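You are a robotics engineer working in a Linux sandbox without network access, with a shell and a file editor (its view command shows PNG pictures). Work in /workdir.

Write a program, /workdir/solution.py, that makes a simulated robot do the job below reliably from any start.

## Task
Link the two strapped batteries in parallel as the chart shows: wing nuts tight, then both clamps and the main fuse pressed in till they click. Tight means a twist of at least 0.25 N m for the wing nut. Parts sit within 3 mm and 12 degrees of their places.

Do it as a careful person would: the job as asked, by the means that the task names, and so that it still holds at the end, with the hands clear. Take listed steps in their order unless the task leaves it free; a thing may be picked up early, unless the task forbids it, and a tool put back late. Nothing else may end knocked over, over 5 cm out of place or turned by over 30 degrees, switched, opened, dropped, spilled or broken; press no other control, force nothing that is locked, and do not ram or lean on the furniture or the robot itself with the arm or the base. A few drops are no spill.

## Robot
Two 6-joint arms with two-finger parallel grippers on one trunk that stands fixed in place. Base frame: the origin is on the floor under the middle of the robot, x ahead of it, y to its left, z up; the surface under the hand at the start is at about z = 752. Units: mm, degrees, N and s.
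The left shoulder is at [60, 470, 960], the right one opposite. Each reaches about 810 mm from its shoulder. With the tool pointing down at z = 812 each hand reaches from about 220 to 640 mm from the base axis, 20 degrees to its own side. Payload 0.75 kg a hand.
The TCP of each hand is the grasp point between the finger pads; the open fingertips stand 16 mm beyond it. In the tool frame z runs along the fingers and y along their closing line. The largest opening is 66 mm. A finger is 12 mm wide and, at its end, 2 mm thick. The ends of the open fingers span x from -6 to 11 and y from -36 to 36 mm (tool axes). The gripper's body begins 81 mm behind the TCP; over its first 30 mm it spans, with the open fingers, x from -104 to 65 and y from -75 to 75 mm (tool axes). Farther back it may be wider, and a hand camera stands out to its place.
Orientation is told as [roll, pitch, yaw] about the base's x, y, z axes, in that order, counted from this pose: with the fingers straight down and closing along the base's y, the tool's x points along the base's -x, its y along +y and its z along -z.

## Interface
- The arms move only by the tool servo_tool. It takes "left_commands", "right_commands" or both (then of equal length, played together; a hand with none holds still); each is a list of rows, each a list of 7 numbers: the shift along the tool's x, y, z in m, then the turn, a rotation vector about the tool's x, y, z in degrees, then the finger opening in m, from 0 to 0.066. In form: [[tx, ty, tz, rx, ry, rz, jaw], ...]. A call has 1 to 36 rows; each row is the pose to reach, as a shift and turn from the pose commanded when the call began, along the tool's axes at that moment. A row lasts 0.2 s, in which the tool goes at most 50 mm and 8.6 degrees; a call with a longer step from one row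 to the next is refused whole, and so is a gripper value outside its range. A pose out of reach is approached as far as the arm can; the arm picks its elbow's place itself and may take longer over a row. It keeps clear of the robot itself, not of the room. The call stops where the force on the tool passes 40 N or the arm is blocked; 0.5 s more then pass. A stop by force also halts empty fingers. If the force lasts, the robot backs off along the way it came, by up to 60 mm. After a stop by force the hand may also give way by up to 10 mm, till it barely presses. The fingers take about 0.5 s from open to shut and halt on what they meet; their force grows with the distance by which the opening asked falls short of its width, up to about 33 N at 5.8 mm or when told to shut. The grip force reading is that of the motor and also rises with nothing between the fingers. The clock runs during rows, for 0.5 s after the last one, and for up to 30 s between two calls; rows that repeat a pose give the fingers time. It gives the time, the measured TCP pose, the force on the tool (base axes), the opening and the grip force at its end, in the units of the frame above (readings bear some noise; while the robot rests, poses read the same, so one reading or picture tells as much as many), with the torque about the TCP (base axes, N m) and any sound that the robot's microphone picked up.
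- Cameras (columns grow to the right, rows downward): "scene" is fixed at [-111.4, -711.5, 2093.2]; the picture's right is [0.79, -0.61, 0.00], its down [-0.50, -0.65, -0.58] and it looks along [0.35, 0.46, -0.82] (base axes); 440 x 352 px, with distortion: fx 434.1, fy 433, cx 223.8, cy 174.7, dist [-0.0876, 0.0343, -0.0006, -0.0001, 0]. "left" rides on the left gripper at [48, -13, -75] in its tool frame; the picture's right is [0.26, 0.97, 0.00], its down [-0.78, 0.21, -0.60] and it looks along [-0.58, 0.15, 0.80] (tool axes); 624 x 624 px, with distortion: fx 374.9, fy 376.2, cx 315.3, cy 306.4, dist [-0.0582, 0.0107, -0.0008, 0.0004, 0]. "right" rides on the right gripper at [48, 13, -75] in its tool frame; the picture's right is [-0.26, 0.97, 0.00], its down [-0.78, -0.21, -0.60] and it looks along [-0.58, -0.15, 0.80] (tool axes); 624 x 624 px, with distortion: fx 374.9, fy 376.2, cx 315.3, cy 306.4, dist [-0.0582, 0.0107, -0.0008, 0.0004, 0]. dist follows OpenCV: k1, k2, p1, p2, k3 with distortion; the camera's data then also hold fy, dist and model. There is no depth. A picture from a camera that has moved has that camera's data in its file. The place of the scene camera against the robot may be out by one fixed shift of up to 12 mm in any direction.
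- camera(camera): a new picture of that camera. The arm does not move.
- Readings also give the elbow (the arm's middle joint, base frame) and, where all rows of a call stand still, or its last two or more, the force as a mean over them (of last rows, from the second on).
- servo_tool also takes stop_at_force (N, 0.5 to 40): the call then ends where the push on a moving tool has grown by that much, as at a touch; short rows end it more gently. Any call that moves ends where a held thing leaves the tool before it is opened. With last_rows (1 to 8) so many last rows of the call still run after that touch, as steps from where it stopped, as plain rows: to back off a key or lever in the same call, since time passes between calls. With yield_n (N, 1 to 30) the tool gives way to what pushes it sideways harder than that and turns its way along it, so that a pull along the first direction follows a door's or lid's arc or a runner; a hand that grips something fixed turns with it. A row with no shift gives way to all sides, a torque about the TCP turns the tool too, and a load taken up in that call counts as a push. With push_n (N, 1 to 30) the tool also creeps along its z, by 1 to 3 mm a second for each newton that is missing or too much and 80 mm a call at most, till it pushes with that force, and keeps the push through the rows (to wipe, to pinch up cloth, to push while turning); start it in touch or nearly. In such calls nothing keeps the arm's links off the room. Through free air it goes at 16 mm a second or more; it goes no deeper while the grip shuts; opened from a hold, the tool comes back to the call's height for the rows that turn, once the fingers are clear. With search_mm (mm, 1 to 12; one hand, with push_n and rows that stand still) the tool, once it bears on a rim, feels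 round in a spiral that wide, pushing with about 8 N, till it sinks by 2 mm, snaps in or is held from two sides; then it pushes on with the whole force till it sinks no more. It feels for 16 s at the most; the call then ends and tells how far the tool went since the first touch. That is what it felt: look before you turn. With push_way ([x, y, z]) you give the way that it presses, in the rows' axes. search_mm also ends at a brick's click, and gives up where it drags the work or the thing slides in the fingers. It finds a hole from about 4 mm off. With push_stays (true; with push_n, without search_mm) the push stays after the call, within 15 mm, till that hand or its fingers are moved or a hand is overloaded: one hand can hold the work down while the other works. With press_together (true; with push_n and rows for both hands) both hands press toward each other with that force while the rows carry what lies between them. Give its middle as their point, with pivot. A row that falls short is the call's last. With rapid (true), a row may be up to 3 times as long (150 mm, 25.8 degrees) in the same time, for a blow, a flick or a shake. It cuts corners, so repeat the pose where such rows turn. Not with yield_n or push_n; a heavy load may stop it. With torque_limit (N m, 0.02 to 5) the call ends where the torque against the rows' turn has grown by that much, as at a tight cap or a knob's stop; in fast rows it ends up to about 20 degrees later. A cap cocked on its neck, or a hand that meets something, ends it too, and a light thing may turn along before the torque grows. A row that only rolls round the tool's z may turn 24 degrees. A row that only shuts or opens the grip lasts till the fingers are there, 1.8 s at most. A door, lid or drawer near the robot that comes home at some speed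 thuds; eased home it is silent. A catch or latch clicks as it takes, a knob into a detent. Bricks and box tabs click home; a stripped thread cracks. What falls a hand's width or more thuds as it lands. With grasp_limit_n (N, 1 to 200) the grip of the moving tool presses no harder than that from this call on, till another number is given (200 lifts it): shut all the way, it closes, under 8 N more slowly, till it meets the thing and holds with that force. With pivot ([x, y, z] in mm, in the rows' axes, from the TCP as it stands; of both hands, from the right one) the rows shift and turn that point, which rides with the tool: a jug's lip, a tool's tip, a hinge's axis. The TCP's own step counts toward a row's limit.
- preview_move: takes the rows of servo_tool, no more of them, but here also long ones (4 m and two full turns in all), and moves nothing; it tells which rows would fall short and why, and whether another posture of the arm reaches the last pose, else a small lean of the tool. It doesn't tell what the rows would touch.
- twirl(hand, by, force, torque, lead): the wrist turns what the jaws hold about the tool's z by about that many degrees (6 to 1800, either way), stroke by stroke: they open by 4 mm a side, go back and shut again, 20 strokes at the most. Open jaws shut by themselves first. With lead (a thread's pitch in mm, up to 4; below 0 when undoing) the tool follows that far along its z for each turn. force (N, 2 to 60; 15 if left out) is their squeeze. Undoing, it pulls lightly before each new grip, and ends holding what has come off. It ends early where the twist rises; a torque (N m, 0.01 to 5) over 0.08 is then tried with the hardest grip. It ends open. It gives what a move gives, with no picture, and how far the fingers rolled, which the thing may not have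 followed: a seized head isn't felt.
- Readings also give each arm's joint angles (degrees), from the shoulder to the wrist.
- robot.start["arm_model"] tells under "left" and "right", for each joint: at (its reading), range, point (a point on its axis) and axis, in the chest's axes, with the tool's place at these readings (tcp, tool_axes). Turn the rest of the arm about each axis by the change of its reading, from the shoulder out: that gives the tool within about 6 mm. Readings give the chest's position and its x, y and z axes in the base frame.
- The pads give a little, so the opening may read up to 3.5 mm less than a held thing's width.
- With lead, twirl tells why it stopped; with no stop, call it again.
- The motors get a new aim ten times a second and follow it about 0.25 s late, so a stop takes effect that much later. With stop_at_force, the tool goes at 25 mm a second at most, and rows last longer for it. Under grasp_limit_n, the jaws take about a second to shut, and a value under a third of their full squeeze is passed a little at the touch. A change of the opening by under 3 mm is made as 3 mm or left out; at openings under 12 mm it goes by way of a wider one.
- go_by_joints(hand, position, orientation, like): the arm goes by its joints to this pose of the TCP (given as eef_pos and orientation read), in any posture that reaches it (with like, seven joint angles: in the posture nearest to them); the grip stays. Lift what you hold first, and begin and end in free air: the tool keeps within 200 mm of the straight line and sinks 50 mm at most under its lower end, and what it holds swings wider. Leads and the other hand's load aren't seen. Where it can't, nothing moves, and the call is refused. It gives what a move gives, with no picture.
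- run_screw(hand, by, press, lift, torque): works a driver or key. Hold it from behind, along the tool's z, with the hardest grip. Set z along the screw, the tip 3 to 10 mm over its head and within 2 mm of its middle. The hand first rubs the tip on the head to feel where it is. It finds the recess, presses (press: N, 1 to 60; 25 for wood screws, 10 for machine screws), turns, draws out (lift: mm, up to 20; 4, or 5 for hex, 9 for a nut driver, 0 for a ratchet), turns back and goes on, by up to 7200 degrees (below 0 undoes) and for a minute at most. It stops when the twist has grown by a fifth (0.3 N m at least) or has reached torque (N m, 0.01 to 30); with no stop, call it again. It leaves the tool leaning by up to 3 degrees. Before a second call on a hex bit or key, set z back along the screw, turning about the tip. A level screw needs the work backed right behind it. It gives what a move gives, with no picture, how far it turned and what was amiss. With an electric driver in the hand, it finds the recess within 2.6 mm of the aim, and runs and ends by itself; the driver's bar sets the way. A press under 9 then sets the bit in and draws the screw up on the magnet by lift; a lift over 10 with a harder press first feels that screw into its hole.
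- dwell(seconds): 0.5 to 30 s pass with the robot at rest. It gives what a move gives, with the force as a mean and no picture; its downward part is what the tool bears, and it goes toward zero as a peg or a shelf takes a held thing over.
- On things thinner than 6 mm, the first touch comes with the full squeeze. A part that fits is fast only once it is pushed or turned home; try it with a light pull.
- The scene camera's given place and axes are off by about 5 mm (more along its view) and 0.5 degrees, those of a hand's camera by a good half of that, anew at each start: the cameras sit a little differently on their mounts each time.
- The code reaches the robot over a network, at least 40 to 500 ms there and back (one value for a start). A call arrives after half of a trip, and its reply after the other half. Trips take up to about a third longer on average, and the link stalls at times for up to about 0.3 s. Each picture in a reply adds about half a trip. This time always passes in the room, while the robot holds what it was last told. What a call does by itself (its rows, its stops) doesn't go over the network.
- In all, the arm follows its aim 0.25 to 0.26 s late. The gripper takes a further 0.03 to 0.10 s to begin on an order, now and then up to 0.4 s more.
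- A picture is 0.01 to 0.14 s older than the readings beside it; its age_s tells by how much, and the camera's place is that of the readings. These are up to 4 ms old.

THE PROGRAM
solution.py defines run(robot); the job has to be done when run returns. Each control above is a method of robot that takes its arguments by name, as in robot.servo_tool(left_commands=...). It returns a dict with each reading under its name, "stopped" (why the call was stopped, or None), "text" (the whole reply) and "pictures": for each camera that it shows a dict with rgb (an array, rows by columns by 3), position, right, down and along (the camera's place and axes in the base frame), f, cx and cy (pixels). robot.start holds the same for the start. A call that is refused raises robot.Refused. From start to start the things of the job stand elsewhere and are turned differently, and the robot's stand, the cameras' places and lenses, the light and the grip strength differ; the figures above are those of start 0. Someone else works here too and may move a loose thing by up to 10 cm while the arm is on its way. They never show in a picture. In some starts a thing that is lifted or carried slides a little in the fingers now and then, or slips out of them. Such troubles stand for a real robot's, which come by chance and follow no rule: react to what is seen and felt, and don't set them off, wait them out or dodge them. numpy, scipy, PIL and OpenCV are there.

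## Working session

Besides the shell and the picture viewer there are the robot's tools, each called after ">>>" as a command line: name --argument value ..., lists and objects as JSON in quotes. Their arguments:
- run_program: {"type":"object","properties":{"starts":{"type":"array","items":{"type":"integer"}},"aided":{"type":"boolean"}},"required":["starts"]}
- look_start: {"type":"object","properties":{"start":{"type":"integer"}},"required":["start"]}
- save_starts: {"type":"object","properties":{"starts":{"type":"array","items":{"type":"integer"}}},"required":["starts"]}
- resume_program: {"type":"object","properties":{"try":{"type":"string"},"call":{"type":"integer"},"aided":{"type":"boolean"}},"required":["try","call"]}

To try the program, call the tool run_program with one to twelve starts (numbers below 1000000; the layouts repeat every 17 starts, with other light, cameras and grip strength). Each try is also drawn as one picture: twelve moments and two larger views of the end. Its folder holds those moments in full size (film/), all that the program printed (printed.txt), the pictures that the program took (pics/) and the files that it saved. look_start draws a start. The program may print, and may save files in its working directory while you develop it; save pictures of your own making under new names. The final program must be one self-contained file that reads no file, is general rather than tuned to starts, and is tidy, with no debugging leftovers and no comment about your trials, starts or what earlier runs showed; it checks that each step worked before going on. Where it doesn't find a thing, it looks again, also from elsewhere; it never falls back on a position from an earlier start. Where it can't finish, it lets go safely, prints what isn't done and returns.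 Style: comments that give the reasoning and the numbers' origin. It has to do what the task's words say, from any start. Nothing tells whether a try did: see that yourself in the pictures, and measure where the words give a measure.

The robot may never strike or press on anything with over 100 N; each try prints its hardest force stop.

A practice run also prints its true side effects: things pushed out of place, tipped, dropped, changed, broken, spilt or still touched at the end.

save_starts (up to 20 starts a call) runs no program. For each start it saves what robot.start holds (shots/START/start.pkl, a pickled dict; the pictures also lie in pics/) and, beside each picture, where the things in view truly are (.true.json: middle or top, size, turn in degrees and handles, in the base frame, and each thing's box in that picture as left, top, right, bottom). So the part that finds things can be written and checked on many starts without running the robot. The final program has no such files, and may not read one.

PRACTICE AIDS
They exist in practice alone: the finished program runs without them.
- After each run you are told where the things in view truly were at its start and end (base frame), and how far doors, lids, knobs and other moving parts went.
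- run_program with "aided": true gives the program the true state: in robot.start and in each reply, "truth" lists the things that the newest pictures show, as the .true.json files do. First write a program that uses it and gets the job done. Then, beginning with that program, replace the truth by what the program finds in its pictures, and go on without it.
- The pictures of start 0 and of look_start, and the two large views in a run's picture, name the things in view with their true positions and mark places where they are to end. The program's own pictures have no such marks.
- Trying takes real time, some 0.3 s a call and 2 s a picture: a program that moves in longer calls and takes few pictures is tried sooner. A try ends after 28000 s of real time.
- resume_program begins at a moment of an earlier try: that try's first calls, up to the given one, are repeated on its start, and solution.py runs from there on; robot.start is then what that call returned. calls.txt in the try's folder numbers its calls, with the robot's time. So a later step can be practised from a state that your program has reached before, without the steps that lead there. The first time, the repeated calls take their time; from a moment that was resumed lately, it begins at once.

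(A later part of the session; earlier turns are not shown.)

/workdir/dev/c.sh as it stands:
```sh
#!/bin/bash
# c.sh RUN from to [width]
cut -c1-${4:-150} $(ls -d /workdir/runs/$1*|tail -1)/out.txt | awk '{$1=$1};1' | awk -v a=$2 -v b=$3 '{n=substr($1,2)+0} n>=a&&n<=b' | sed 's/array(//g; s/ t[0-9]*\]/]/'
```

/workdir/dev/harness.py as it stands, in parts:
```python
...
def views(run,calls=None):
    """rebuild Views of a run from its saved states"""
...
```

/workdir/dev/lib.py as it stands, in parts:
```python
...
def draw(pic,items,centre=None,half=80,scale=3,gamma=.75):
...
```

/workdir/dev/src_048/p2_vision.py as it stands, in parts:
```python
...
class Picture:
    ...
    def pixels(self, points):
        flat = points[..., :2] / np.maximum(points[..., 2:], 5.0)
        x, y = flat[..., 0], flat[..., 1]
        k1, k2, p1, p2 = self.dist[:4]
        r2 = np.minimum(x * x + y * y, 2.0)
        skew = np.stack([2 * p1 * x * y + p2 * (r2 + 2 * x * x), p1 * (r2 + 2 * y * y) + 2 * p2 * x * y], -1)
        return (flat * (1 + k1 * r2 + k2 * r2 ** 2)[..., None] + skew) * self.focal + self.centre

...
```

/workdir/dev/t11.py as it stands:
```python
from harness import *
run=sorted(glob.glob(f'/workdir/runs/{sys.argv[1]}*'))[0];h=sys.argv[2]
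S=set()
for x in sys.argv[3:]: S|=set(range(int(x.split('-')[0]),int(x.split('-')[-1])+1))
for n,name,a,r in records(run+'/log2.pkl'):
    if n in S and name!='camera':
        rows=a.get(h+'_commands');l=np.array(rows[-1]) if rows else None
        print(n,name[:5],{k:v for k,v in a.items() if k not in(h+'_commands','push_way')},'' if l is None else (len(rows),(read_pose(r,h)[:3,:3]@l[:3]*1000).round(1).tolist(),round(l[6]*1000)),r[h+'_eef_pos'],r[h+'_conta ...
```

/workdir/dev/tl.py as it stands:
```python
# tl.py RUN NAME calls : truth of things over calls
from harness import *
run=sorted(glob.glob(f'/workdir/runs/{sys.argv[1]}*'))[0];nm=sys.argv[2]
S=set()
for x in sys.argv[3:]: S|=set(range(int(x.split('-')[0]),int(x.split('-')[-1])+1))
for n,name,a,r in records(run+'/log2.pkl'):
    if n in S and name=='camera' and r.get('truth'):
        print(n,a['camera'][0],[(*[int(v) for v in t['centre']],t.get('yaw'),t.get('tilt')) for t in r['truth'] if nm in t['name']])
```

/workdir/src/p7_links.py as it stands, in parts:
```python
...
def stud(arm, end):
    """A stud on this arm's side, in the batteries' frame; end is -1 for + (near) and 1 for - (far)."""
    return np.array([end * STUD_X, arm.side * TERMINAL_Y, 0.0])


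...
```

View /workdir/view/a.png

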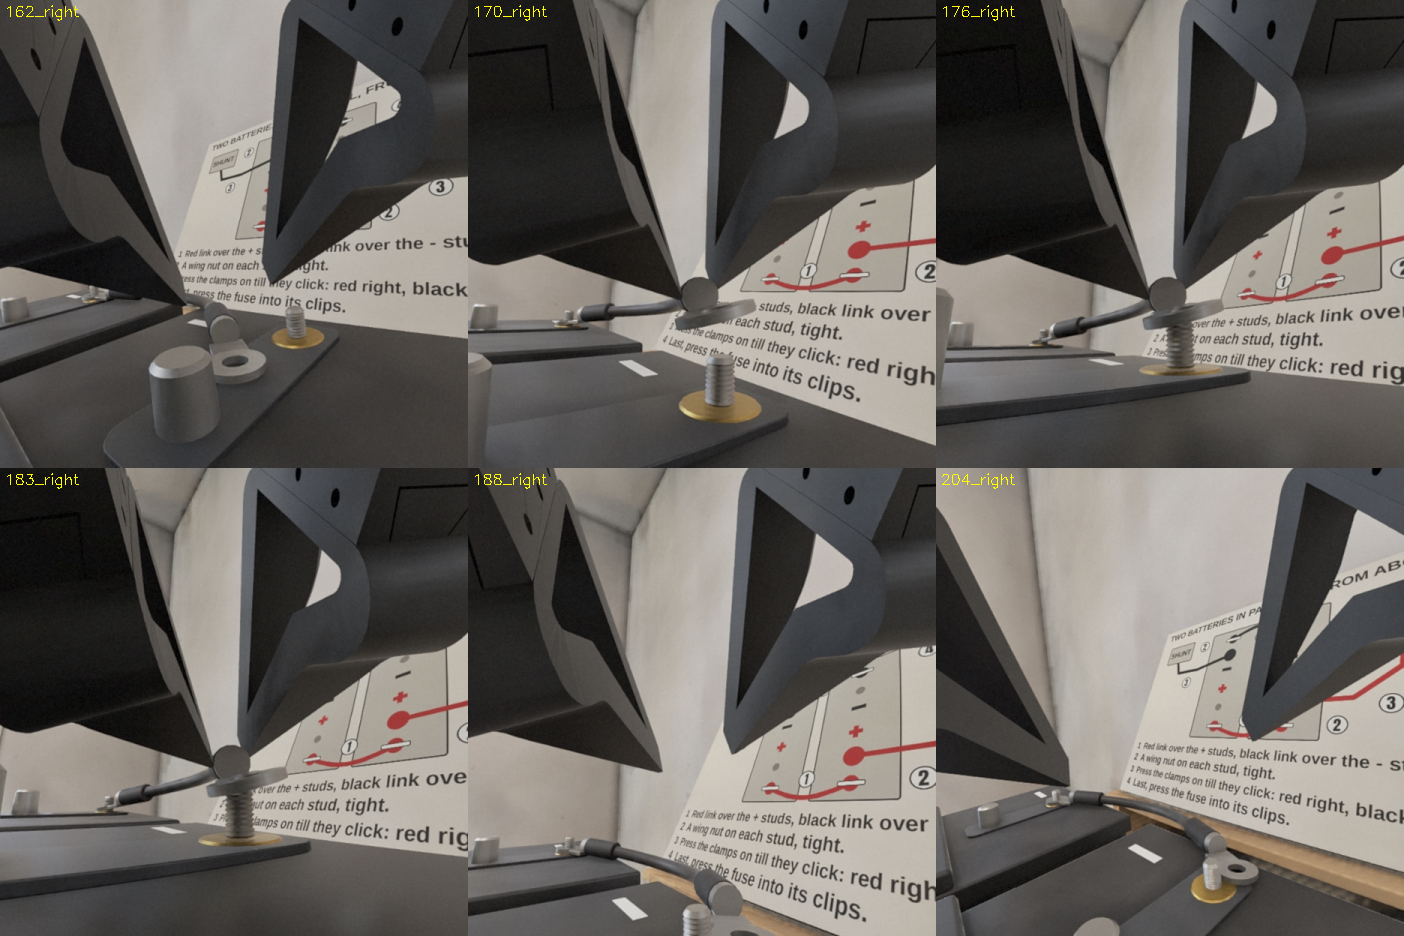

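```bash
cd /workdir; sed -n 1,295p src/p2_vision.py | sed -n 1,300p
```

```text
# ------------------------------------------------------------------ shapes and their edges
# Things are found by laying a wire model over a picture and pulling its edges onto the picture's.
# An edge's kind says how its inner side differs from its outer one.

ANY, LIGHT, DARK, RED, YELLOW, BLUE, UNRED, UNYELLOW, HIDDEN = range(9)
KIND_CHANNEL = np.array([0, 0, 0, 1, 2, 2, 1, 2])       # brightness, redness, yellowness
KIND_SIGN = np.array([0, 1, -1, 1, 1, -1, -1, -1])
CHANNELS = np.array([[0.33, 0.34, 0.33], [1.0, -1.0, 0.0], [0.5, 0.5, -1.0]], np.float32)


class Shape:
    """Edge samples plus the convex solids that may hide them."""

    def __init__(self, step=2.0):
        self.step = step
        self.rows, self.cones, self.solids = [], [], []

    def _add(self, points, tangent, out, face1, face2, outline, crease):
        vectors = np.broadcast_arrays(points, tangent, out, face1, face2)
        self.rows.append(np.c_[np.hstack(vectors), np.tile([outline, crease], (len(points), 1))])

    def _fractions(self, length, step=None):
        count = max(1, int(round(length / (step or self.step))))
        return (np.arange(count)[:, None] + 0.5) / count

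    def line(self, a, b, out, kind, step=None):
        """An edge that shows from every side."""
        a, b = np.asarray(a, float), np.asarray(b, float)
        self._add(a + (b - a) * self._fractions(norm(b - a), step), unit(b - a), out, 0 * Z, 0 * Z, kind, kind)
        return self

    def mark(self, corners, kind, sides=None, step=None):
        """A flat figure that faces up, its corners listed counter-clockwise."""
        corners = np.asarray(corners, float)
        for i in sides or range(len(corners)):
            a, b = corners[i], corners[(i + 1) % len(corners)]
            self._add(a + (b - a) * self._fractions(norm(b - a), step), unit(b - a),
                      np.cross(unit(b - a), Z), Z, -Z, kind, HIDDEN)
        return self

    def rim(self, centre, face, radius, outline, crease=ANY, wall=1, step=None, arc=(0, 360)):
        """The round edge of a face: its outer edge (wall 1), a hole's (-1) or a flat mark's (0)."""
        face = unit(np.asarray(face, float))
        first = X if abs(face[0]) < 0.9 else Z
        span = np.radians(arc[1] - arc[0])
        angles = np.radians(arc[0]) + span * self._fractions(span * radius, step)
        radial = np.cos(angles) * first + np.sin(angles) * np.cross(face, first)
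        self._add(centre + radius * radial, np.cross(face, radial), radial, face,
                  radial if wall > 0 else -face, outline, crease)
        return self

    def band(self, centre, axis, radius, kind):
        """A line round a level cylinder; the axis points from the line's inner side to its outer one."""
        angles = 2 * np.pi * self._fractions(2 * np.pi * radius)
        radial = np.cos(angles) * Z + np.sin(angles) * np.cross(axis, Z)
        self._add(centre + radius * radial, np.cross(axis, radial), axis, radial, -radial, kind, HIDDEN)
        return self

    def cone(self, a, b, radius_a, radius_b, kind, solid=True, step=None):
        """The side of a cylinder or cone; its outline depends on the eye's place."""
        a, b = np.asarray(a, float), np.asarray(b, float)
        if kind != HIDDEN:
            self.cones.append((a, b, radius_a, radius_b, kind, self._fractions(norm(b - a), step)))
        if solid:
            axis = unit(b - a)
            first = X if abs(axis[0]) < 0.9 else Z
            angles = np.arange(12)[:, None] * np.pi / 6
            radial = np.cos(angles) * first + np.sin(angles) * np.cross(axis, first)
            self.block(np.r_[a + radius_a * radial, b + radius_b * radial], HIDDEN, HIDDEN)
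        return self

    def block(self, corners, outline, crease=ANY, step=None, keep=None):
        """A convex solid; keep(points) picks the part of its edges that is really there."""
        corners = np.asarray(corners, float)
        hull = ConvexHull(corners)
        self.solids.append(np.unique(hull.equations.round(6), axis=0))
        if outline == HIDDEN and crease == HIDDEN:
            return self
        edges = {}
        for i, triangle in enumerate(hull.simplices):
            for k, j in enumerate(hull.neighbors[i]):
                if j > i and hull.equations[i, :3] @ hull.equations[j, :3] < 0.95:
                    edges[tuple(sorted(np.delete(triangle, k)))] = hull.equations[[i, j], :3]
        for (i, j), faces in sorted(edges.items()):
            a, b = corners[i], corners[j]
            points = a + (b - a) * self._fractions(norm(b - a), step)
            points = points[keep(points)] if keep else points
            self._add(points, unit(b - a), faces.sum(0), *faces, outline, crease)
        return self

    def samples(self, eye):
        """Points, tangents, outward directions and kinds of the edges, seen from the eye."""
        rows = np.concatenate(self.rows) if self.rows else np.zeros((0, 17))
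        to_eye = unit(eye - rows[:, :3])
        facing = [(rows[:, k:k + 3] * to_eye).sum(1) for k in (9, 12)]
        kinds = np.where(np.minimum(*facing) > 0.08, rows[:, 16], rows[:, 15])
        kinds[(np.maximum(*facing) < 0.08) & rows[:, 9:12].any(1)] = HIDDEN
        parts = [np.c_[rows[:, :9], kinds]]
        for a, b, radius_a, radius_b, kind, fractions in self.cones:
            axis = unit(b - a)
            across = eye - a - axis * ((eye - a) @ axis)
            radius_at_eye = radius_a + (radius_b - radius_a) * ((eye - a) @ axis) / norm(b - a)
            lean = radius_at_eye / max(norm(across), 1e-6)
            for side in (1, -1):
                radial = (np.clip(lean, -1, 1) * unit(across)
                          + side * np.sqrt(max(0, 1 - lean ** 2)) * np.cross(axis, unit(across)))
                start, end = a + radius_a * radial, b + radius_b * radial
                rest = np.r_[unit(end - start), radial, kind if abs(lean) < 0.7 else HIDDEN]
                parts.append(np.c_[start + (end - start) * fractions, np.tile(rest, (len(fractions), 1))])
        rows = np.concatenate(parts)
        return rows[:, :3], rows[:, 3:6], rows[:, 6:9], rows[:, 9].astype(int)

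    def hides(self, eye, points, margin=-0.25):
        """Which of the points lie behind a solid, grown by the margin."""
        hidden = np.zeros(len(points), bool)
        for planes in self.solids:
            start = planes[:, :3] @ eye + planes[:, 3] - margin
            rate = (points - eye) @ planes[:, :3].T
            with np.errstate(divide="ignore", invalid="ignore"):
                crossing = -start / rate
            enters = np.where(rate < 0, crossing, 0).max(1)
            leaves = np.where(rate >= 0, crossing, 1).min(1)
            hidden |= np.maximum(enters, 0) < np.minimum(leaves, 1)
        return hidden


def box(xs, ys, zs):
    return np.array([(x, y, z) for x in xs for y in ys for z in zs], float)


def rectangle(x0, x1, y0, y1, z):
    return np.array([(x0, y0, z), (x1, y0, z), (x1, y1, z), (x0, y1, z)], float)


# A fitted pose; share is the part of the visible edge samples that found their edge, count their number.
Match = namedtuple("Match", "pose information share count")


class Picture:
    """One camera picture, with the search for edges in it. Points are in the camera's frame."""

    def __init__(self, data):
        self.rgb = np.ascontiguousarray(data["rgb"])
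        self.focal = np.array([data["f"], data.get("fy", data["f"])])
        self.centre = np.array([data["cx"], data["cy"]])
        self.dist = np.array(data.get("dist", np.zeros(5)), float)
        self.size = np.array(self.rgb.shape[1::-1])
        self.channels = cv2.GaussianBlur(self.rgb.astype(np.float32), (0, 0), 0.7) @ CHANNELS.T
        self._slopes = {}
        self.screens = []                # (shape, its pose in the camera's frame, margin): in the way

    def pixels(self, points):
        flat = points[..., :2] / np.maximum(points[..., 2:], 5.0)
        x, y = flat[..., 0], flat[..., 1]
        k1, k2, p1, p2 = self.dist[:4]
        r2 = np.minimum(x * x + y * y, 2.0)
        skew = np.stack([2 * p1 * x * y + p2 * (r2 + 2 * x * x), p1 * (r2 + 2 * y * y) + 2 * p2 * x * y], -1)
        return (flat * (1 + k1 * r2 + k2 * r2 ** 2)[..., None] + skew) * self.focal + self.centre

    def rays(self, pixels):
        matrix = np.array([[self.focal[0], 0, self.centre[0]], [0, self.focal[1], self.centre[1]], [0, 0, 1]])
        flat = cv2.undistortPoints(np.asarray(pixels, float).reshape(-1, 1, 2), matrix, self.dist)[:, 0]
        return np.c_[flat, np.ones(len(flat))]

    def shows(self, points, border=4):
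        pixels = self.pixels(points)
        seen = (points[:, 2] > 20) & (pixels > border).all(1) & (pixels < self.size - 1 - border).all(1)
        for shape, frame, margin in self.screens:
            back = inv(frame)
            seen[seen] = ~shape.hides(back[:3, 3], at(back, points[seen]), margin)
        return seen

    def outline(self, shape, frame):
        """The shape's visible edge samples: index, point, pixel, outward normal in the picture, kind."""
        eye = inv(frame)[:3, 3]
        points, tangents, outs, kinds = shape.samples(eye)
        index = np.flatnonzero((kinds != HIDDEN) & self.shows(at(frame, points)))
        index = index[~shape.hides(eye, points[index])]
        pixels, ahead, beside = (self.pixels(at(frame, points[index] + 0.2 * step))
                                 for step in (0, tangents[index], outs[index]))
        normals = unit(ahead - pixels)[:, ::-1] * [1, -1]
        normals *= np.where((normals * (beside - pixels)).sum(1) < 0, -1, 1)[:, None]
        return index, points[index], pixels, normals, kinds[index]

    def edges(self, pixels, normals, kinds, reach):
        """For each sample, how far along its normal the likeliest edge lies, and how clear it is (0 to 1)."""
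        half = int(np.ceil(reach)) + 2
        steps = np.arange(-half, half + 1.0)
        tangents = normals[:, ::-1] * [1, -1]
        grid = pixels[:, None] + steps[:, None] * normals[:, None]
        profile = np.mean([cv2.remap(self.channels, (grid + side * tangents[:, None]).astype(np.float32), None,
                                     cv2.INTER_LINEAR, borderMode=cv2.BORDER_REPLICATE)
                           for side in (-1.3, 0, 1.3)], 0)
        rows = np.arange(len(pixels))
        values = profile[rows, :, KIND_CHANNEL[kinds]]
        # Contrast as a share of the brightness there, so that shade and sunlight weigh alike.
        fall = (values[:, :-2] - values[:, 2:]) / (profile[:, :, 0].mean(1, keepdims=True) + 25)
        fall = np.where(KIND_SIGN[kinds, None] == 0, abs(fall), fall * KIND_SIGN[kinds, None])
        middle = fall[:, 1:-1]
        peaks = (middle >= fall[:, :-2]) & (middle > fall[:, 2:]) & (middle > 0)
        merit = peaks * np.sqrt(abs(middle)) * np.exp(-0.7 * (steps[2:-2] / reach) ** 2)
        best = merit.argmax(1)
        before, top, after = (fall[rows, best + k] for k in range(3))
        offset = steps[best + 2] + np.clip(0.5 * (after - before) / np.maximum(2 * top - before - after, 1e-6), -1, 1)
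        # Grain makes steps of about 2 %; from 8 % on an edge is beyond doubt.
        return offset, np.clip((top - 0.02) / 0.06, 0, 1) * peaks[rows, best]

    def slopes(self, blur):
        """The channels' gradients at this blur, as shares of the brightness."""
        if blur not in self._slopes:
            smooth = cv2.GaussianBlur(self.channels, (0, 0), blur)
            level = cv2.GaussianBlur(self.channels[..., :1], (0, 0), 2 * blur)[..., None] + 25
            self._slopes[blur] = np.stack([2 * blur * np.gradient(smooth, axis=k) / level for k in (1, 0)], -1)
        return self._slopes[blur]

    def merit(self, pixels, normals, kinds, blur):
        """For each try, a row of pixels, how well the blurred picture's edges agree with the samples (0 to 1)."""
        u, v = np.moveaxis(np.clip(np.rint(pixels), 0, self.size - 1).astype(int), -1, 0)
        slope = self.slopes(blur)[v, u, KIND_CHANNEL[kinds]]
        fall = -(slope * normals).sum(-1)
        fall = np.where(KIND_SIGN[kinds] == 0, abs(fall), fall * KIND_SIGN[kinds])
        askew = abs(slope[..., 0] * normals[:, 1] - slope[..., 1] * normals[:, 0])
        return np.sqrt(np.clip((fall - askew) / 0.12, 0, 1)).mean(-1)

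    def _motion(self, frame, points):
        """How the points' pixels move with each of the six changes of the pose."""
        placed = at(frame, points)
        moves = [np.tile(axis, (len(points), 1)) for axis in np.eye(3)]
        moves += [np.cross(np.radians(axis), placed - frame[:3, 3]) for axis in np.eye(3)]
        return (self.pixels(placed + 0.01 * np.array(moves)) - self.pixels(placed)).transpose(1, 2, 0) / 0.01

    def candidates(self, shape, guess, covariance, keep):
        """Likely poses near the guess, from random tries on the blurred picture, and how near they are (px)."""
        _, points, pixels, normals, kinds = self.outline(shape, guess)
        if len(points) < 8:
            return [], 0
        some = np.linspace(0, len(points) - 1, min(len(points), 90)).astype(int)
        points, pixels, normals, kinds = points[some], pixels[some], normals[some], kinds[some]
        root = np.linalg.cholesky(covariance + 1e-9 * np.eye(6))
        motion = self._motion(guess, points) @ root
        doubt = np.median(norm(np.einsum("ni,nik->nk", normals, motion), axis=1))
        if doubt < 2:
            return [guess], 2 + 1.5 * doubt
        blur = 1.5 if doubt < 12 else 2.5
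        random = np.random.default_rng(0)

        def merit(tries):
            moved = pixels + (tries @ motion.reshape(-1, 6).T).reshape(len(tries), -1, 2)
            return self.merit(moved, normals, kinds, blur) - 0.003 * (tries ** 2).sum(1)

        tries = 1.2 * random.standard_normal((int(np.clip(25 * doubt ** 2, 600, 9000)), 6))
        best = tries[np.argsort(-merit(tries))[:24]]
        for scatter in (0.25, 0.15, 0.08):
            near = best[:, None] + scatter * random.standard_normal((len(best), 50, 6))
            near[:, 0] = best
            best = near[np.arange(len(best)), merit(near.reshape(-1, 6)).reshape(len(best), -1).argmax(1)]
        chosen = []
        for one in best[np.argsort(-merit(best))]:
            if all(norm(motion @ (one - other), axis=1).mean() > 2 * blur for other in chosen):
                chosen.append(one)
        return [nudged(guess, root @ one) for one in chosen[:keep]], 2.5 * blur

    def refine(self, shape, frame, guess, covariance, reach):
        """Pulls the pose onto the edges. Gives it with its information matrix and the edges' support."""
        prior = inv(covariance + 1e-9 * np.eye(6))
        for reach in (reach, max(0.6 * reach, 2.5), 2.5, 2.0):
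            _, points, pixels, normals, kinds = self.outline(shape, frame)
            if len(points) < 8:
                return Match(frame, np.zeros((6, 6)), 0.0, 0.0)
            offsets, clear = self.edges(pixels, normals, kinds, reach)
            motion = np.einsum("ni,nik->nk", normals, self._motion(frame, points))
            step = np.zeros(6)
            for softness in (1.0, 0.5, 0.3, 0.3):
                # Neighbouring samples err together: each counts for 0.7 px, and 80 of them at most.
                weights = clear / (1 + ((offsets - motion @ step) / (softness * reach)) ** 2) ** 2
                weights *= min(1, 80 / len(points)) / 0.7 ** 2
                information = motion.T @ (motion * weights[:, None])
                step = np.linalg.solve(information + prior,
                                       motion.T @ (weights * offsets) + prior @ change_to(frame, guess))
            frame = nudged(frame, step)
        support = clear * np.exp(-((offsets - motion @ step) / 1.3) ** 2)
        return Match(frame, information, support.mean(), support.sum())

    def match(self, shape, guesses, covariance, keep=3):
        """The shape's best pose near any of the guesses."""
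        best = Match(guesses[0], np.zeros((6, 6)), 0.0, 0.0)
        for guess in guesses:
            starts, reach = self.candidates(shape, guess, covariance, keep)
            for start in starts:
                found = self.refine(shape, start, guess, covariance, reach)
                if found.share * np.sqrt(found.count) > best.share * np.sqrt(best.count):
                    best = found
        return best
```

```bash
cd /workdir; cat > dev/t25.py <<'E'
from harness import *
ims=[]
for v in views('050_start38',{149,170,176}):
    j=v.job;arm=getattr(j.rig,v.hand);v.screens.append((BATTERY_BODY, inv(v.camera) @ j.bank, 0.0))
    p=stud(arm,1);c=v.pixels(at(inv(v.camera)@j.bank,p+Z*5))
    print(v.n,'camera over washers',at(inv(j.bank),v.camera[:3,3])-p)
    ims.append(draw(v,[(BATTERIES,inv(v.camera)@j.bank)],c,90,2.6))
cv2.imwrite('view/a.png',np.hstack(ims))
E
python dev/t25.py
```

```text
149 camera over washers [-34.86  63.19  37.71]
170 camera over washers [-53.34 -63.12  23.03]
176 camera over washers [-47.45 -66.01   3.35]
```

View /workdir/view/a.png

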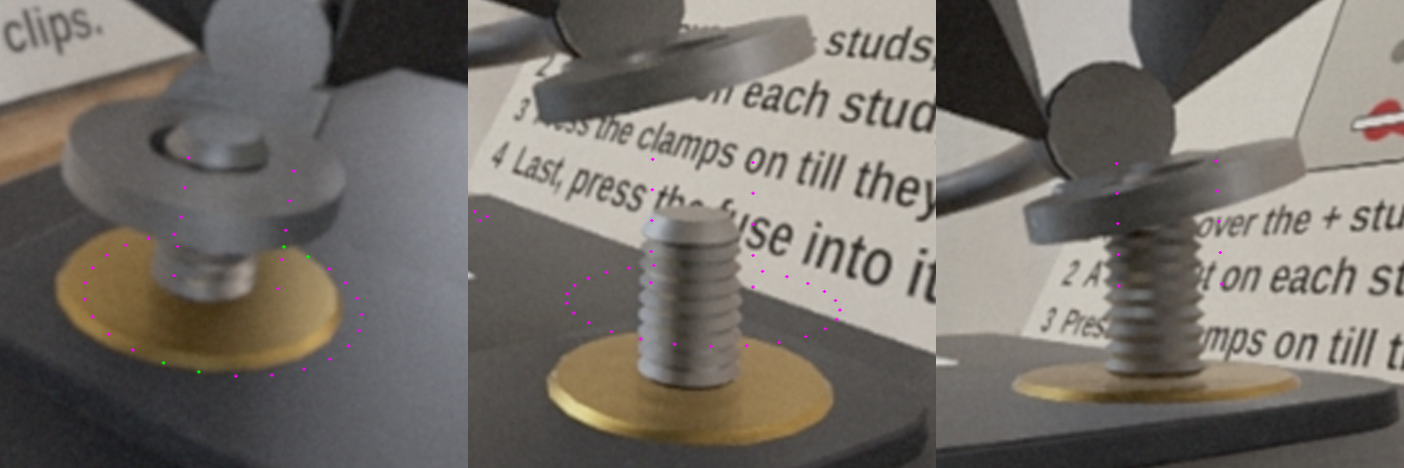

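```bash
cd /workdir; dev/c.sh 050_start38 283 292 170 | grep -v "\] \. "; echo; dev/c.sh 050_start36 855 925 170 | grep -v "\] \. "; python dev/tl.py 050_start36 "black push" 855-925; echo; dev/c.sh 050_start50 838 930 170 | grep -v "\] \. "; python dev/tl.py 050_start50 "black push" 838-925
```

```text
[284] second -4.3 0.71 59.93 [29.37 -3.95 -4.53 0.16 8.69 10.38]
[288] take 0.85 33.92 [ 2.08 -2.36 -2.23 -0.49 0.22 3.13]
[291] at grasp [-26.03 -13.3 3.01 0.58 -0.81 -0.06] [ 28.4 64.2 20.2 36.8 53.6 -58.2] [-3.7 -2.1 4.5]
[291] not taken 29.6

[859] held 0.78 73 [ 2.58 0.25 -1.1 -0.44 8.21 -0.14] 31.1
[859] lowered red clamp {} [ 1.07 -1.45 12.68] [-8.14 0.5 0.13] [-0.1 -2.3 1.6]
[860] < servo_tool the right tool went since the first touch: [-0.4, -0.7, -2.1] | stopped in row 10 (right hand): it sank and bears again, or is held from two si
[862] held 0.8 74 [-2.37 -0.08 0.69 -0.18 -8.51 -0.52] 31.1
[862] lowered red clamp {'search_mm': 5} [ 0.59 -1.09 5.16] [0.08 0.66 0.63] [-0.7 -1.2 4.5]
[863] press 16 [-1.7 -2.9 16. ] [ 385.47 -176.71 955.93] 31.1
[866] < servo_tool heard: snap
[866] press 23 [-3.8 -4.4 25.2] [ 385.06 -177.58 954.32] 31.1
[870] eased [-1.1 0.1 2.2] [ 384.74 -177.46 954.34]
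[872] not risen [-2.91 -2.01 -9.2 -1.5 1.42 -0.04] [-1. 0.2 -2.4]
[875] seated red clamp 0.83 [-0.11 -1.4 1.14 0.44 0.41 0.86]
[876] == the black clamp
[879] scan black clamp [(0.93, [621., 454.])), (0.48, [615., 452.])), (0.26, [638., 269.]))]
[882] again black clamp 0.92 83 [ 0. -0.5 1.9 0. -1.1 -0.2]
[885] take 0.89 80.83 [ 0.13 0.34 0.21 0.24 -0.77 0.26]
[886] at grasp [-0.35 1.7 1.16 0.22 -0.27 0.22] [ 7.2 41.5 92.5 -46.7 19.5 76.9] [-2.2 -0.5 1.7]
[894] held 0.69 54 [ -3.19 0.04 2.48 -0.6 -10.38 -2.72] 30.3
[898] Trouble with the black clamp: the black clamp would not go onto its seat.
[899] not risen [ -2.12 -0.99 -13.59 1.27 1.64 -0.59] [ 7.4 -5.1 0.2]
[900] not risen [-0.8 -0.94 -6.72 0.33 0.53 0.06] [ 6.9 -6.2 0.4]
[908] not risen [-0.47 -1.47 -6.92 0.02 0.92 0.09] [ 4.6 -1.2 -2.6]
[910] == the black clamp
[913] left at black clamp 0.15 11.58 [ -5.23 2.05 -5.36 0.26 -7.86 -19.31]
[916] scan black clamp [(0.92, [624., 455.])), (0.24, [611., 451.])), (0.24, [528., 535.]))]
[919] again black clamp 0.91 84 [ 0.6 -0.2 1.8 0.3 -1.2 -0.3]
[922] take 0.89 81.28 [-0.16 -0.01 -0.14 0.26 -0.86 0.29]
[925] at grasp [-0.17 0.45 -0.62 -0.36 0.39 -0.29] [ 6.9 42.2 91.2 -43.5 19.8 73.6] [-3.5 -0.1 0.4]
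859 r [(620, 457, 752, -8.0, 0)]
862 r [(620, 457, 752, -8.0, 0)]
875 r [(620, 457, 752, -8.0, 0)]
879 l [(620, 457, 752, -8.0, 0)]
882 l [(620, 457, 752, -8.0, 0)]
885 l [(620, 457, 752, -8.0, 0)]
890 l [(620, 456, 772, -8.0, 0)]
894 l [(545, 34, 959, -88.0, 10)]
913 l [(623, 458, 752, -8.0, 0)]
916 l [(623, 458, 752, -8.0, 0)]
919 l [(623, 458, 752, -8.0, 0)]
922 l [(623, 458, 752, -8.0, 0)]

[839] take 0.97 99.61 [-0.3 0.24 -0.35 -0.02 0.29 -0.05]
[840] at grasp [-0.72 0.44 1.18 0.06 0.26 0.01] [-1.9 55.2 56.5 -2.7 63.4 -2.3] [ 0.2 -0.3 1.8]
[844] held 0.26 18 [ 3.46 -2.82 0.63 -1.43 -14.35 0.38] 0.0
[844] held 0.94 72 [ 4.2 -8.13 22.86 0.24 0.07 3.92] 0.0
[844] held 0.93 71 [ 4.22 -8.09 22.52 0.31 -0.17 3.9 ] 0.0
[844] not taken 0.0
[849] again red clamp 0.94 95 [-0.9 -8.5 0.3 0. 0.4 -3.7]
[852] take 0.97 99.5 [-0.11 -0.22 -0.66 -0. 0.23 -0.03]
[853] at grasp [ 0.12 -0.3 2.01 -0.09 -0.13 -0.32] [-2.9 54.9 57. -2.9 62.7 0.9] [0.7 0.5 0.9]
[861] held 0.85 73 [ -5.5 0.58 -0.48 -1.24 -19.34 -0.68] 30.9
[866] lowered red clamp {} [ 0.24 3.85 20.23] [ 0.89 -0.62 0.09] [0.5 0.8 9.8]
[867] < servo_tool the right tool went since the first touch: [-1.1, -4.7, -15.6] | stopped in row 10 (right hand): it sank and bears again, or is held from two s
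[869] lowered red clamp {'search_mm': 5} [-0.63 -0.94 5.35] [-0.53 -1.64 0.96] [0.7 2.3 3.9]
[870] press 16 [ 0.1 1.1 15.8] [ 335.37 -121.5 952.02] 30.9
[871] < servo_tool heard: snap
[871] press 23 [-0.3 2.7 23.7] [ 335.35 -121.42 950.41] 30.9
[875] eased [0.1 0.4 1.9] [ 335.18 -121.23 950.34]
[879] seated red clamp 0.91 [-0.52 -0.26 0.74 -0.12 0.06 1.25]
[880] == the black clamp
[883] scan black clamp [(0.98, [556., 476.])), (0.38, [586., 322.])), (0.3, [583., 255.]))]
[886] again black clamp 0.91 84 [ 1.1 -1. -0.5 -1.2 -0.3 -0.7]
[889] take 0.89 81.44 [ 0.02 0.3 -0.03 -0.61 -0.36 0.26]
[892] at grasp [ 1.46 1.24 0.79 -0.37 0.1 0.43] [-1.8 35.7 98.3 0.1 26.3 18.1] [ 0.4 -0.4 0.2]
[900] held 0.82 67 [ -5.33 0.33 2.41 -0.55 -14.49 -1.75] 30.6
[904] Trouble with the black clamp: the black clamp would not go onto its seat.
[905] not risen [-4.85 -3.27 -7.34 1.09 1.34 -0.81] [ 8.6 -7.3 1.2]
[916] == the black clamp
[919] left at black clamp 0.24 21.64 [ -4.9 1.86 -2.03 -9.51 -9.57 -31.62]
[922] scan black clamp [(0.98, [556., 476.])), (0.33, [584., 255.])), (0.29, [592., 252.]))]
[925] again black clamp 0.91 84 [ 0.6 -0.7 -0.6 -1. 0. -0.3]
[928] take 0.89 81.7 [ 0.52 0.27 -0.49 -0.59 -0.29 0.15]
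839 r [(553, 475, 752, -4.0, 0)]
844 r [(553, 475, 752, -4.0, 0)]
849 r [(553, 475, 752, -4.0, 0)]
852 r [(553, 475, 752, -4.0, 0)]
857 r [(553, 475, 752, -4.0, 0)]
861 r [(553, 475, 752, -4.0, 0)]
866 r [(553, 475, 752, -4.0, 0)]
869 r [(553, 475, 752, -4.0, 0)]
879 r [(553, 475, 752, -4.0, 0)]
883 l [(553, 475, 752, -4.0, 0)]
886 l [(553, 475, 752, -4.0, 0)]
889 l [(553, 475, 752, -4.0, 0)]
896 l [(552, 472, 775, -4.0, 0)]
900 l [(497, 79, 951, -89.0, 16)]
919 l [(554, 476, 752, -6.0, 0)]
922 l [(554, 476, 752, -6.0, 0)]
925 l [(554, 476, 752, -6.0, 0)]
```

```bash
cd /workdir; python dev/t11.py 050_start36 left 891-901; dev/c.sh 050_start36 925 962 170 | grep -v "\] \. "; python dev/t11.py 050_start36 left 930-940;  python dev/t11.py 050_start50 left 897-905
```

```text
891 servo {} (33, [-439.8, 3.8, 185.9], 0) [537.6, 27.3, 1000.8] [-6.0, 5.3, -1.6] 30.3 
892 servo {} (2, [2.3, -6.0, -16.9], 0) [540.9, 22.5, 985.5] [-6.3, 5.4, -2.4] 30.3 
893 dwell {'seconds': 0.5}  [541.0, 22.2, 985.8] [-6.4, 5.9, -2.5] 30.3 
895 servo {} (2, [-6.5, 6.6, -10.7], 0) [539.9, 25.5, 992.8] [1.1, 1.0, 7.9] 30.3 
896 servo {} (1, [0.0, 0.0, 0.0], 0) [537.0, 27.1, 975.5] [-1.6, 3.8, 0.4] 30.3 
897 servo {} (1, [-2.4, -1.5, -2.9], 0) [536.2, 26.7, 973.7] [-0.5, 3.3, 5.9] 30.3 
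898 servo {} (1, [-1.5, -0.5, -3.1], 0) [535.9, 26.7, 973.6] [-0.8, 2.8, 1.7] 30.3 
899 servo {} (5, [-21.4, 31.2, 34.1], 0) [506.1, 49.7, 984.7] [7.4, -5.1, 0.2] 30.3 
900 servo {} (1, [1.4, 1.2, 3.3], 0) [507.4, 49.9, 991.8] [6.9, -6.2, 0.4] 30.3 
901 servo {} (1, [2.1, 0.3, 11.4], 0) [506.2, 51.6, 997.0] [2.1, -1.8, -2.8] 30.3 
[925] at grasp [-0.17 0.45 -0.62 -0.36 0.39 -0.29] [ 6.9 42.2 91.2 -43.5 19.8 73.6] [-3.5 -0.1 0.4]
[933] held 0.69 55 [-2.29 -0.03 2.27 -0.31 -6.71 -3.2 ] 30.3
[940] held 0.64 50 [-2.46 0.43 0.56 -1.59 -7.08 -0.59] 30.3
[940] lowered black clamp {} [ 0.44 -0.12 5.4 ] [-6.08 -4.54 1.42] [ 2.4 -0.4 5.3]
[941] press 16 [ 5.3 -1.9 15.3] [531.55 25.63 954.94] 30.3
[948] < servo_tool heard: snap
[948] press 23 [ 4.4 -4.4 22. ] [532.84 25.72 952.75] 30.3
[954] eased [-2.6 2.7 2.2] [533.85 24.12 953.95]
[956] not risen [ 11.91 10.29 -14.81 1.04 0.58 1.05] [10.9 -4. -0.3]
[959] seated black clamp 0.71 [-1.21 1.16 -0.13 -0.68 0.15 -0.18]
[960] == the fuse
930 servo {} (32, [-436.6, 8.7, 191.2], 0) [533.4, 29.6, 1001.1] [-5.4, 5.2, -2.9] 30.3 
931 servo {} (2, [2.0, -5.2, -20.5], 0) [536.7, 24.9, 979.6] [-4.4, 5.1, -2.1] 30.3 
932 dwell {'seconds': 0.5}  [536.9, 24.4, 979.8] [-4.6, 4.5, -0.7] 30.3 
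934 servo {} (2, [3.5, -3.6, -4.3], 0) [544.6, 18.4, 990.4] [0.1, 1.3, 4.4] 31.1 
935 servo {} (1, [-1.2, -0.4, -3.2], 0) [544.2, 19.1, 987.0] [1.4, -0.2, 3.9] 30.3 
936 servo {} (1, [-1.8, -0.8, -3.0], 0) [540.3, 20.9, 969.3] [-3.1, 3.1, -0.2] 30.3 
937 servo {} (1, [-1.3, -0.3, -3.1], 0) [541.3, 19.9, 970.1] [1.1, 1.3, 0.9] 30.3 
938 servo {'push_n': 8} (10, [0.0, -0.0, -0.0], 0) [540.5, 20.0, 958.8] [2.1, -0.1, 5.4] 30.3 
939 dwell {'seconds': 0.5}  [540.5, 20.0, 958.7] [2.4, -0.4, 5.3] 30.3 
897 servo {} (32, [-422.6, 84.2, 186.5], 0) [492.6, 69.5, 1005.6] [-6.5, 5.5, -4.1] 30.6 
898 servo {} (2, [-1.2, -0.8, -19.4], 0) [495.2, 68.3, 982.4] [7.2, -3.4, 3.9] 30.6 
899 dwell {'seconds': 0.5}  [495.2, 68.3, 982.4] [7.0, -4.2, 3.9] 30.6 
901 servo {} (2, [-7.7, 10.1, -8.6], 0) [492.4, 79.0, 1000.0] [-1.2, 4.1, 12.8] 30.9 
902 servo {} (1, [-1.0, -1.1, 0.1], 0) [488.4, 81.0, 988.3] [-5.9, 8.1, 6.8] 30.6 
903 servo {} (1, [-2.9, -1.9, -2.4], 0) [485.8, 81.6, 970.0] [-10.3, 12.7, 1.9] 30.6 
904 servo {} (1, [-2.6, -1.5, -2.5], 0) [480.9, 77.4, 970.6] [-14.4, 14.7, 4.9] 30.6 
905 servo {} (5, [-30.1, 27.3, 31.3], 0) [448.2, 96.8, 988.3] [8.6, -7.3, 1.2] 30.6 
```

```bash
cd /workdir; dev/c.sh 050_start46 935 976 190 | grep -v "\] \. " | cut -c1-150; python dev/t11.py 050_start46 left 946-953 971-973 | cut -c1-130; dev/c.sh 050_start36 1000 1012 220;  python dev/t11.py 050_start36 right 1003-1010 | cut -c1-130
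```

```text
[940] press 16 [ 2. -0.6 15.6] [549.09 123.86 955.23] 30.5
[941] < servo_tool heard: snap
[941] press 23 [ 2.2 -1.8 23. ] [548.66 124.17 953.51] 30.5
[947] eased [-4.4 2.7 1. ] [549.7 123.26 953.6 ]
[949] < servo_tool stopped in row 4 (left hand): the force on the tool passed its limit at 40 N (the readings are from after the stop); the commanded 
[949] not risen [ 15.16 -7.24 -25.54 -0.26 -0.65 0.99] [-1.8 1.8 -4. ]
[950] < servo_tool stopped in row 3 (left hand): the force on the tool passed its limit at 40 N (the readings are from after the stop); the commanded 
[950] not risen [ 15.22 -5.73 -24.63 -0.59 -1.02 1.06] [ 0.6 0. -2.1]
[951] < servo_tool stopped in row 3 (left hand): the force on the tool passed its limit at 40 N (the readings are from after the stop); the commanded 
[951] not risen [ 14.9 -5.03 -24.34 -0.67 -1.14 1.19] [ 1.8 -0.9 -1.4]
[952] < servo_tool stopped in row 3 (left hand): the force on the tool passed its limit at 40 N (the readings are from after the stop); the commanded 
[952] not risen [ 13.98 -3.5 -16.3 -1.19 -1.56 1.26] [ 0.7 -0.5 2.3]
[954] seated black clamp 0.79 [-0.53 0.39 -0.65 -0. 0.76 0.12]
[955] == the fuse
[958] scan fuse holder [(0.72, [ 682., -289.])), (0.35, [ 674., -291.])), (0.32, [ 697., -287.]))]
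[961] again fuse holder 0.71 157 [-0.7 -1.9 1.7 0.1 0. 0.2]
[965] scan fuse [(0.51, [568., 285.])), (0.33, [686., 361.])), (0.26, [699., 317.]))]
[968] scan fuse [(0.52, [568., 287.])), (0.29, [689., 313.])), (0.26, [698., 358.]))]
[971] again fuse 0.82 92 [ 0.7 0.9 3.8 0.1 -1. 0.6]
[973] < servo_tool stopped in row 3 (left hand): the force on the tool passed its limit at 40 N (the readings are from after the stop); the commanded 
[973] Trouble with the fuse: the left arm was stopped: stopped in row 3 (left hand): the force on the tool passed its limit at 40 N (the readings are 
[975] not risen [ -1.61 10.61 -10.26 0.79 1.04 0.51] [-2.2 2.9 -4.6]
946 servo {} (1, [0.4, 1.2, 1.4], 0) [545.7, 122.8, 950.4] [1.5, -1.3, 3.9] 30.5 
947 servo {} (1, [0.7, -1.3, 2.5], 0) [545.9, 122.7, 950.5] [-4.4, 2.7, 1.0] 30.8 
948 servo {} (1, [-0.0, 0.0, -0.0], 45) [544.3, 123.8, 948.4] [-0.4, 0.1, 1.0] 44.5 
949 servo {} (4, [-21.7, 19.2, 27.6], 45) [537.8, 132.0, 947.9] [-1.8, 1.8, -4.0] 44.0 stopped in row 4 (left hand): the force on 
950 servo {} (3, [-18.5, 4.7, 30.1], 45) [537.9, 133.5, 948.8] [0.6, 0.0, -2.1] 44.5 stopped in row 3 (left hand): the force on th
951 servo {} (3, [-18.5, 3.1, 29.3], 45) [537.6, 134.2, 949.1] [1.8, -0.9, -1.4] 44.0 stopped in row 3 (left hand): the force on t
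952 servo {} (3, [-18.4, 2.7, 28.9], 45) [536.7, 135.7, 957.1] [0.7, -0.5, 2.3] 42.0 stopped in row 3 (left hand): the force on th
953 dwell {'seconds': 0.5}  [536.7, 135.4, 956.0] [-0.5, 0.6, 1.7] 42.0 
972 servo {} (35, [1.6, 8.1, -2.4], 36) [560.9, 282.7, 852.1] [-3.1, 3.7, 15.2] 35.8 
973 servo {} (3, [16.1, 4.2, -37.0], 36) [571.2, 281.2, 851.7] [-1.2, 0.0, 0.6] 35.8 stopped in row 3 (left hand): the force on th
[1001] take 0.82 90.56 [-0.02 0.16 0.81 -0.72 0. -0.04]
[1002] at grasp [ 1.43 -0.47 1.37 0.28 0.15 -0.07] [ 54.9 38.2 55.3 -0.6 81. -36.1] [-0.5 -0.4 1.3]
[1006] seat [ -0. -15. 0.]
[1007] < servo_tool right hand out of reach, approached as far as the arm can: row 18 (row 18: joint 6 at its end (1 is at the shoulder); short by 17.0 mm and 6.0 degrees)
[1007] Trouble with the fuse: the right arm fell short of a pose.
[1008] < servo_tool right hand out of reach, approached as far as the arm can: row 3 (row 3: joint 6 at its end (1 is at the shoulder); short by 10.0 mm and 1.0 degrees)
[1008] not risen [ -2.19 -3.28 -10.38 -0.7 0.08 -0.58] [-3.7 -1.4 -3.1]
[1009] < servo_tool right hand out of reach, approached as far as the arm can: row 1 (row 1: joint 6 at its end (1 is at the shoulder); short by 5.0 mm and 1.0 degrees)
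1003 servo {} (1, [-0.0, 0.0, 0.0], 0) [378.7, -19.8, 941.3] [0.3, -1.5, 4.6] 20.7 
1004 servo {} (3, [0.3, 2.0, 40.4], 0) [377.4, -21.4, 959.4] [0.1, -0.7, -3.5] 20.7 
1005 dwell {'seconds': 0.5}  [377.4, -21.2, 960.0] [0.3, -0.5, -3.0] 20.7 
1007 servo {} (33, [281.7, 395.5, -140.1], 0) [547.0, -262.4, 1007.2] [7.1, 4.7, 1.5] 20.7 
1008 servo {} (3, [1.3, 0.2, 20.6], 0) [544.8, -265.8, 1021.9] [-3.7, -1.4, -3.1] 20.7 
1009 servo {} (1, [3.5, 3.1, 5.8], 0) [545.4, -265.3, 1026.9] [-5.0, -3.1, -3.3] 20.7 
1010 servo {} (33, [298.1, 74.8, 42.0], 0) [371.8, -16.1, 970.4] [0.6, 0.9, 0.9] 20.7 
```

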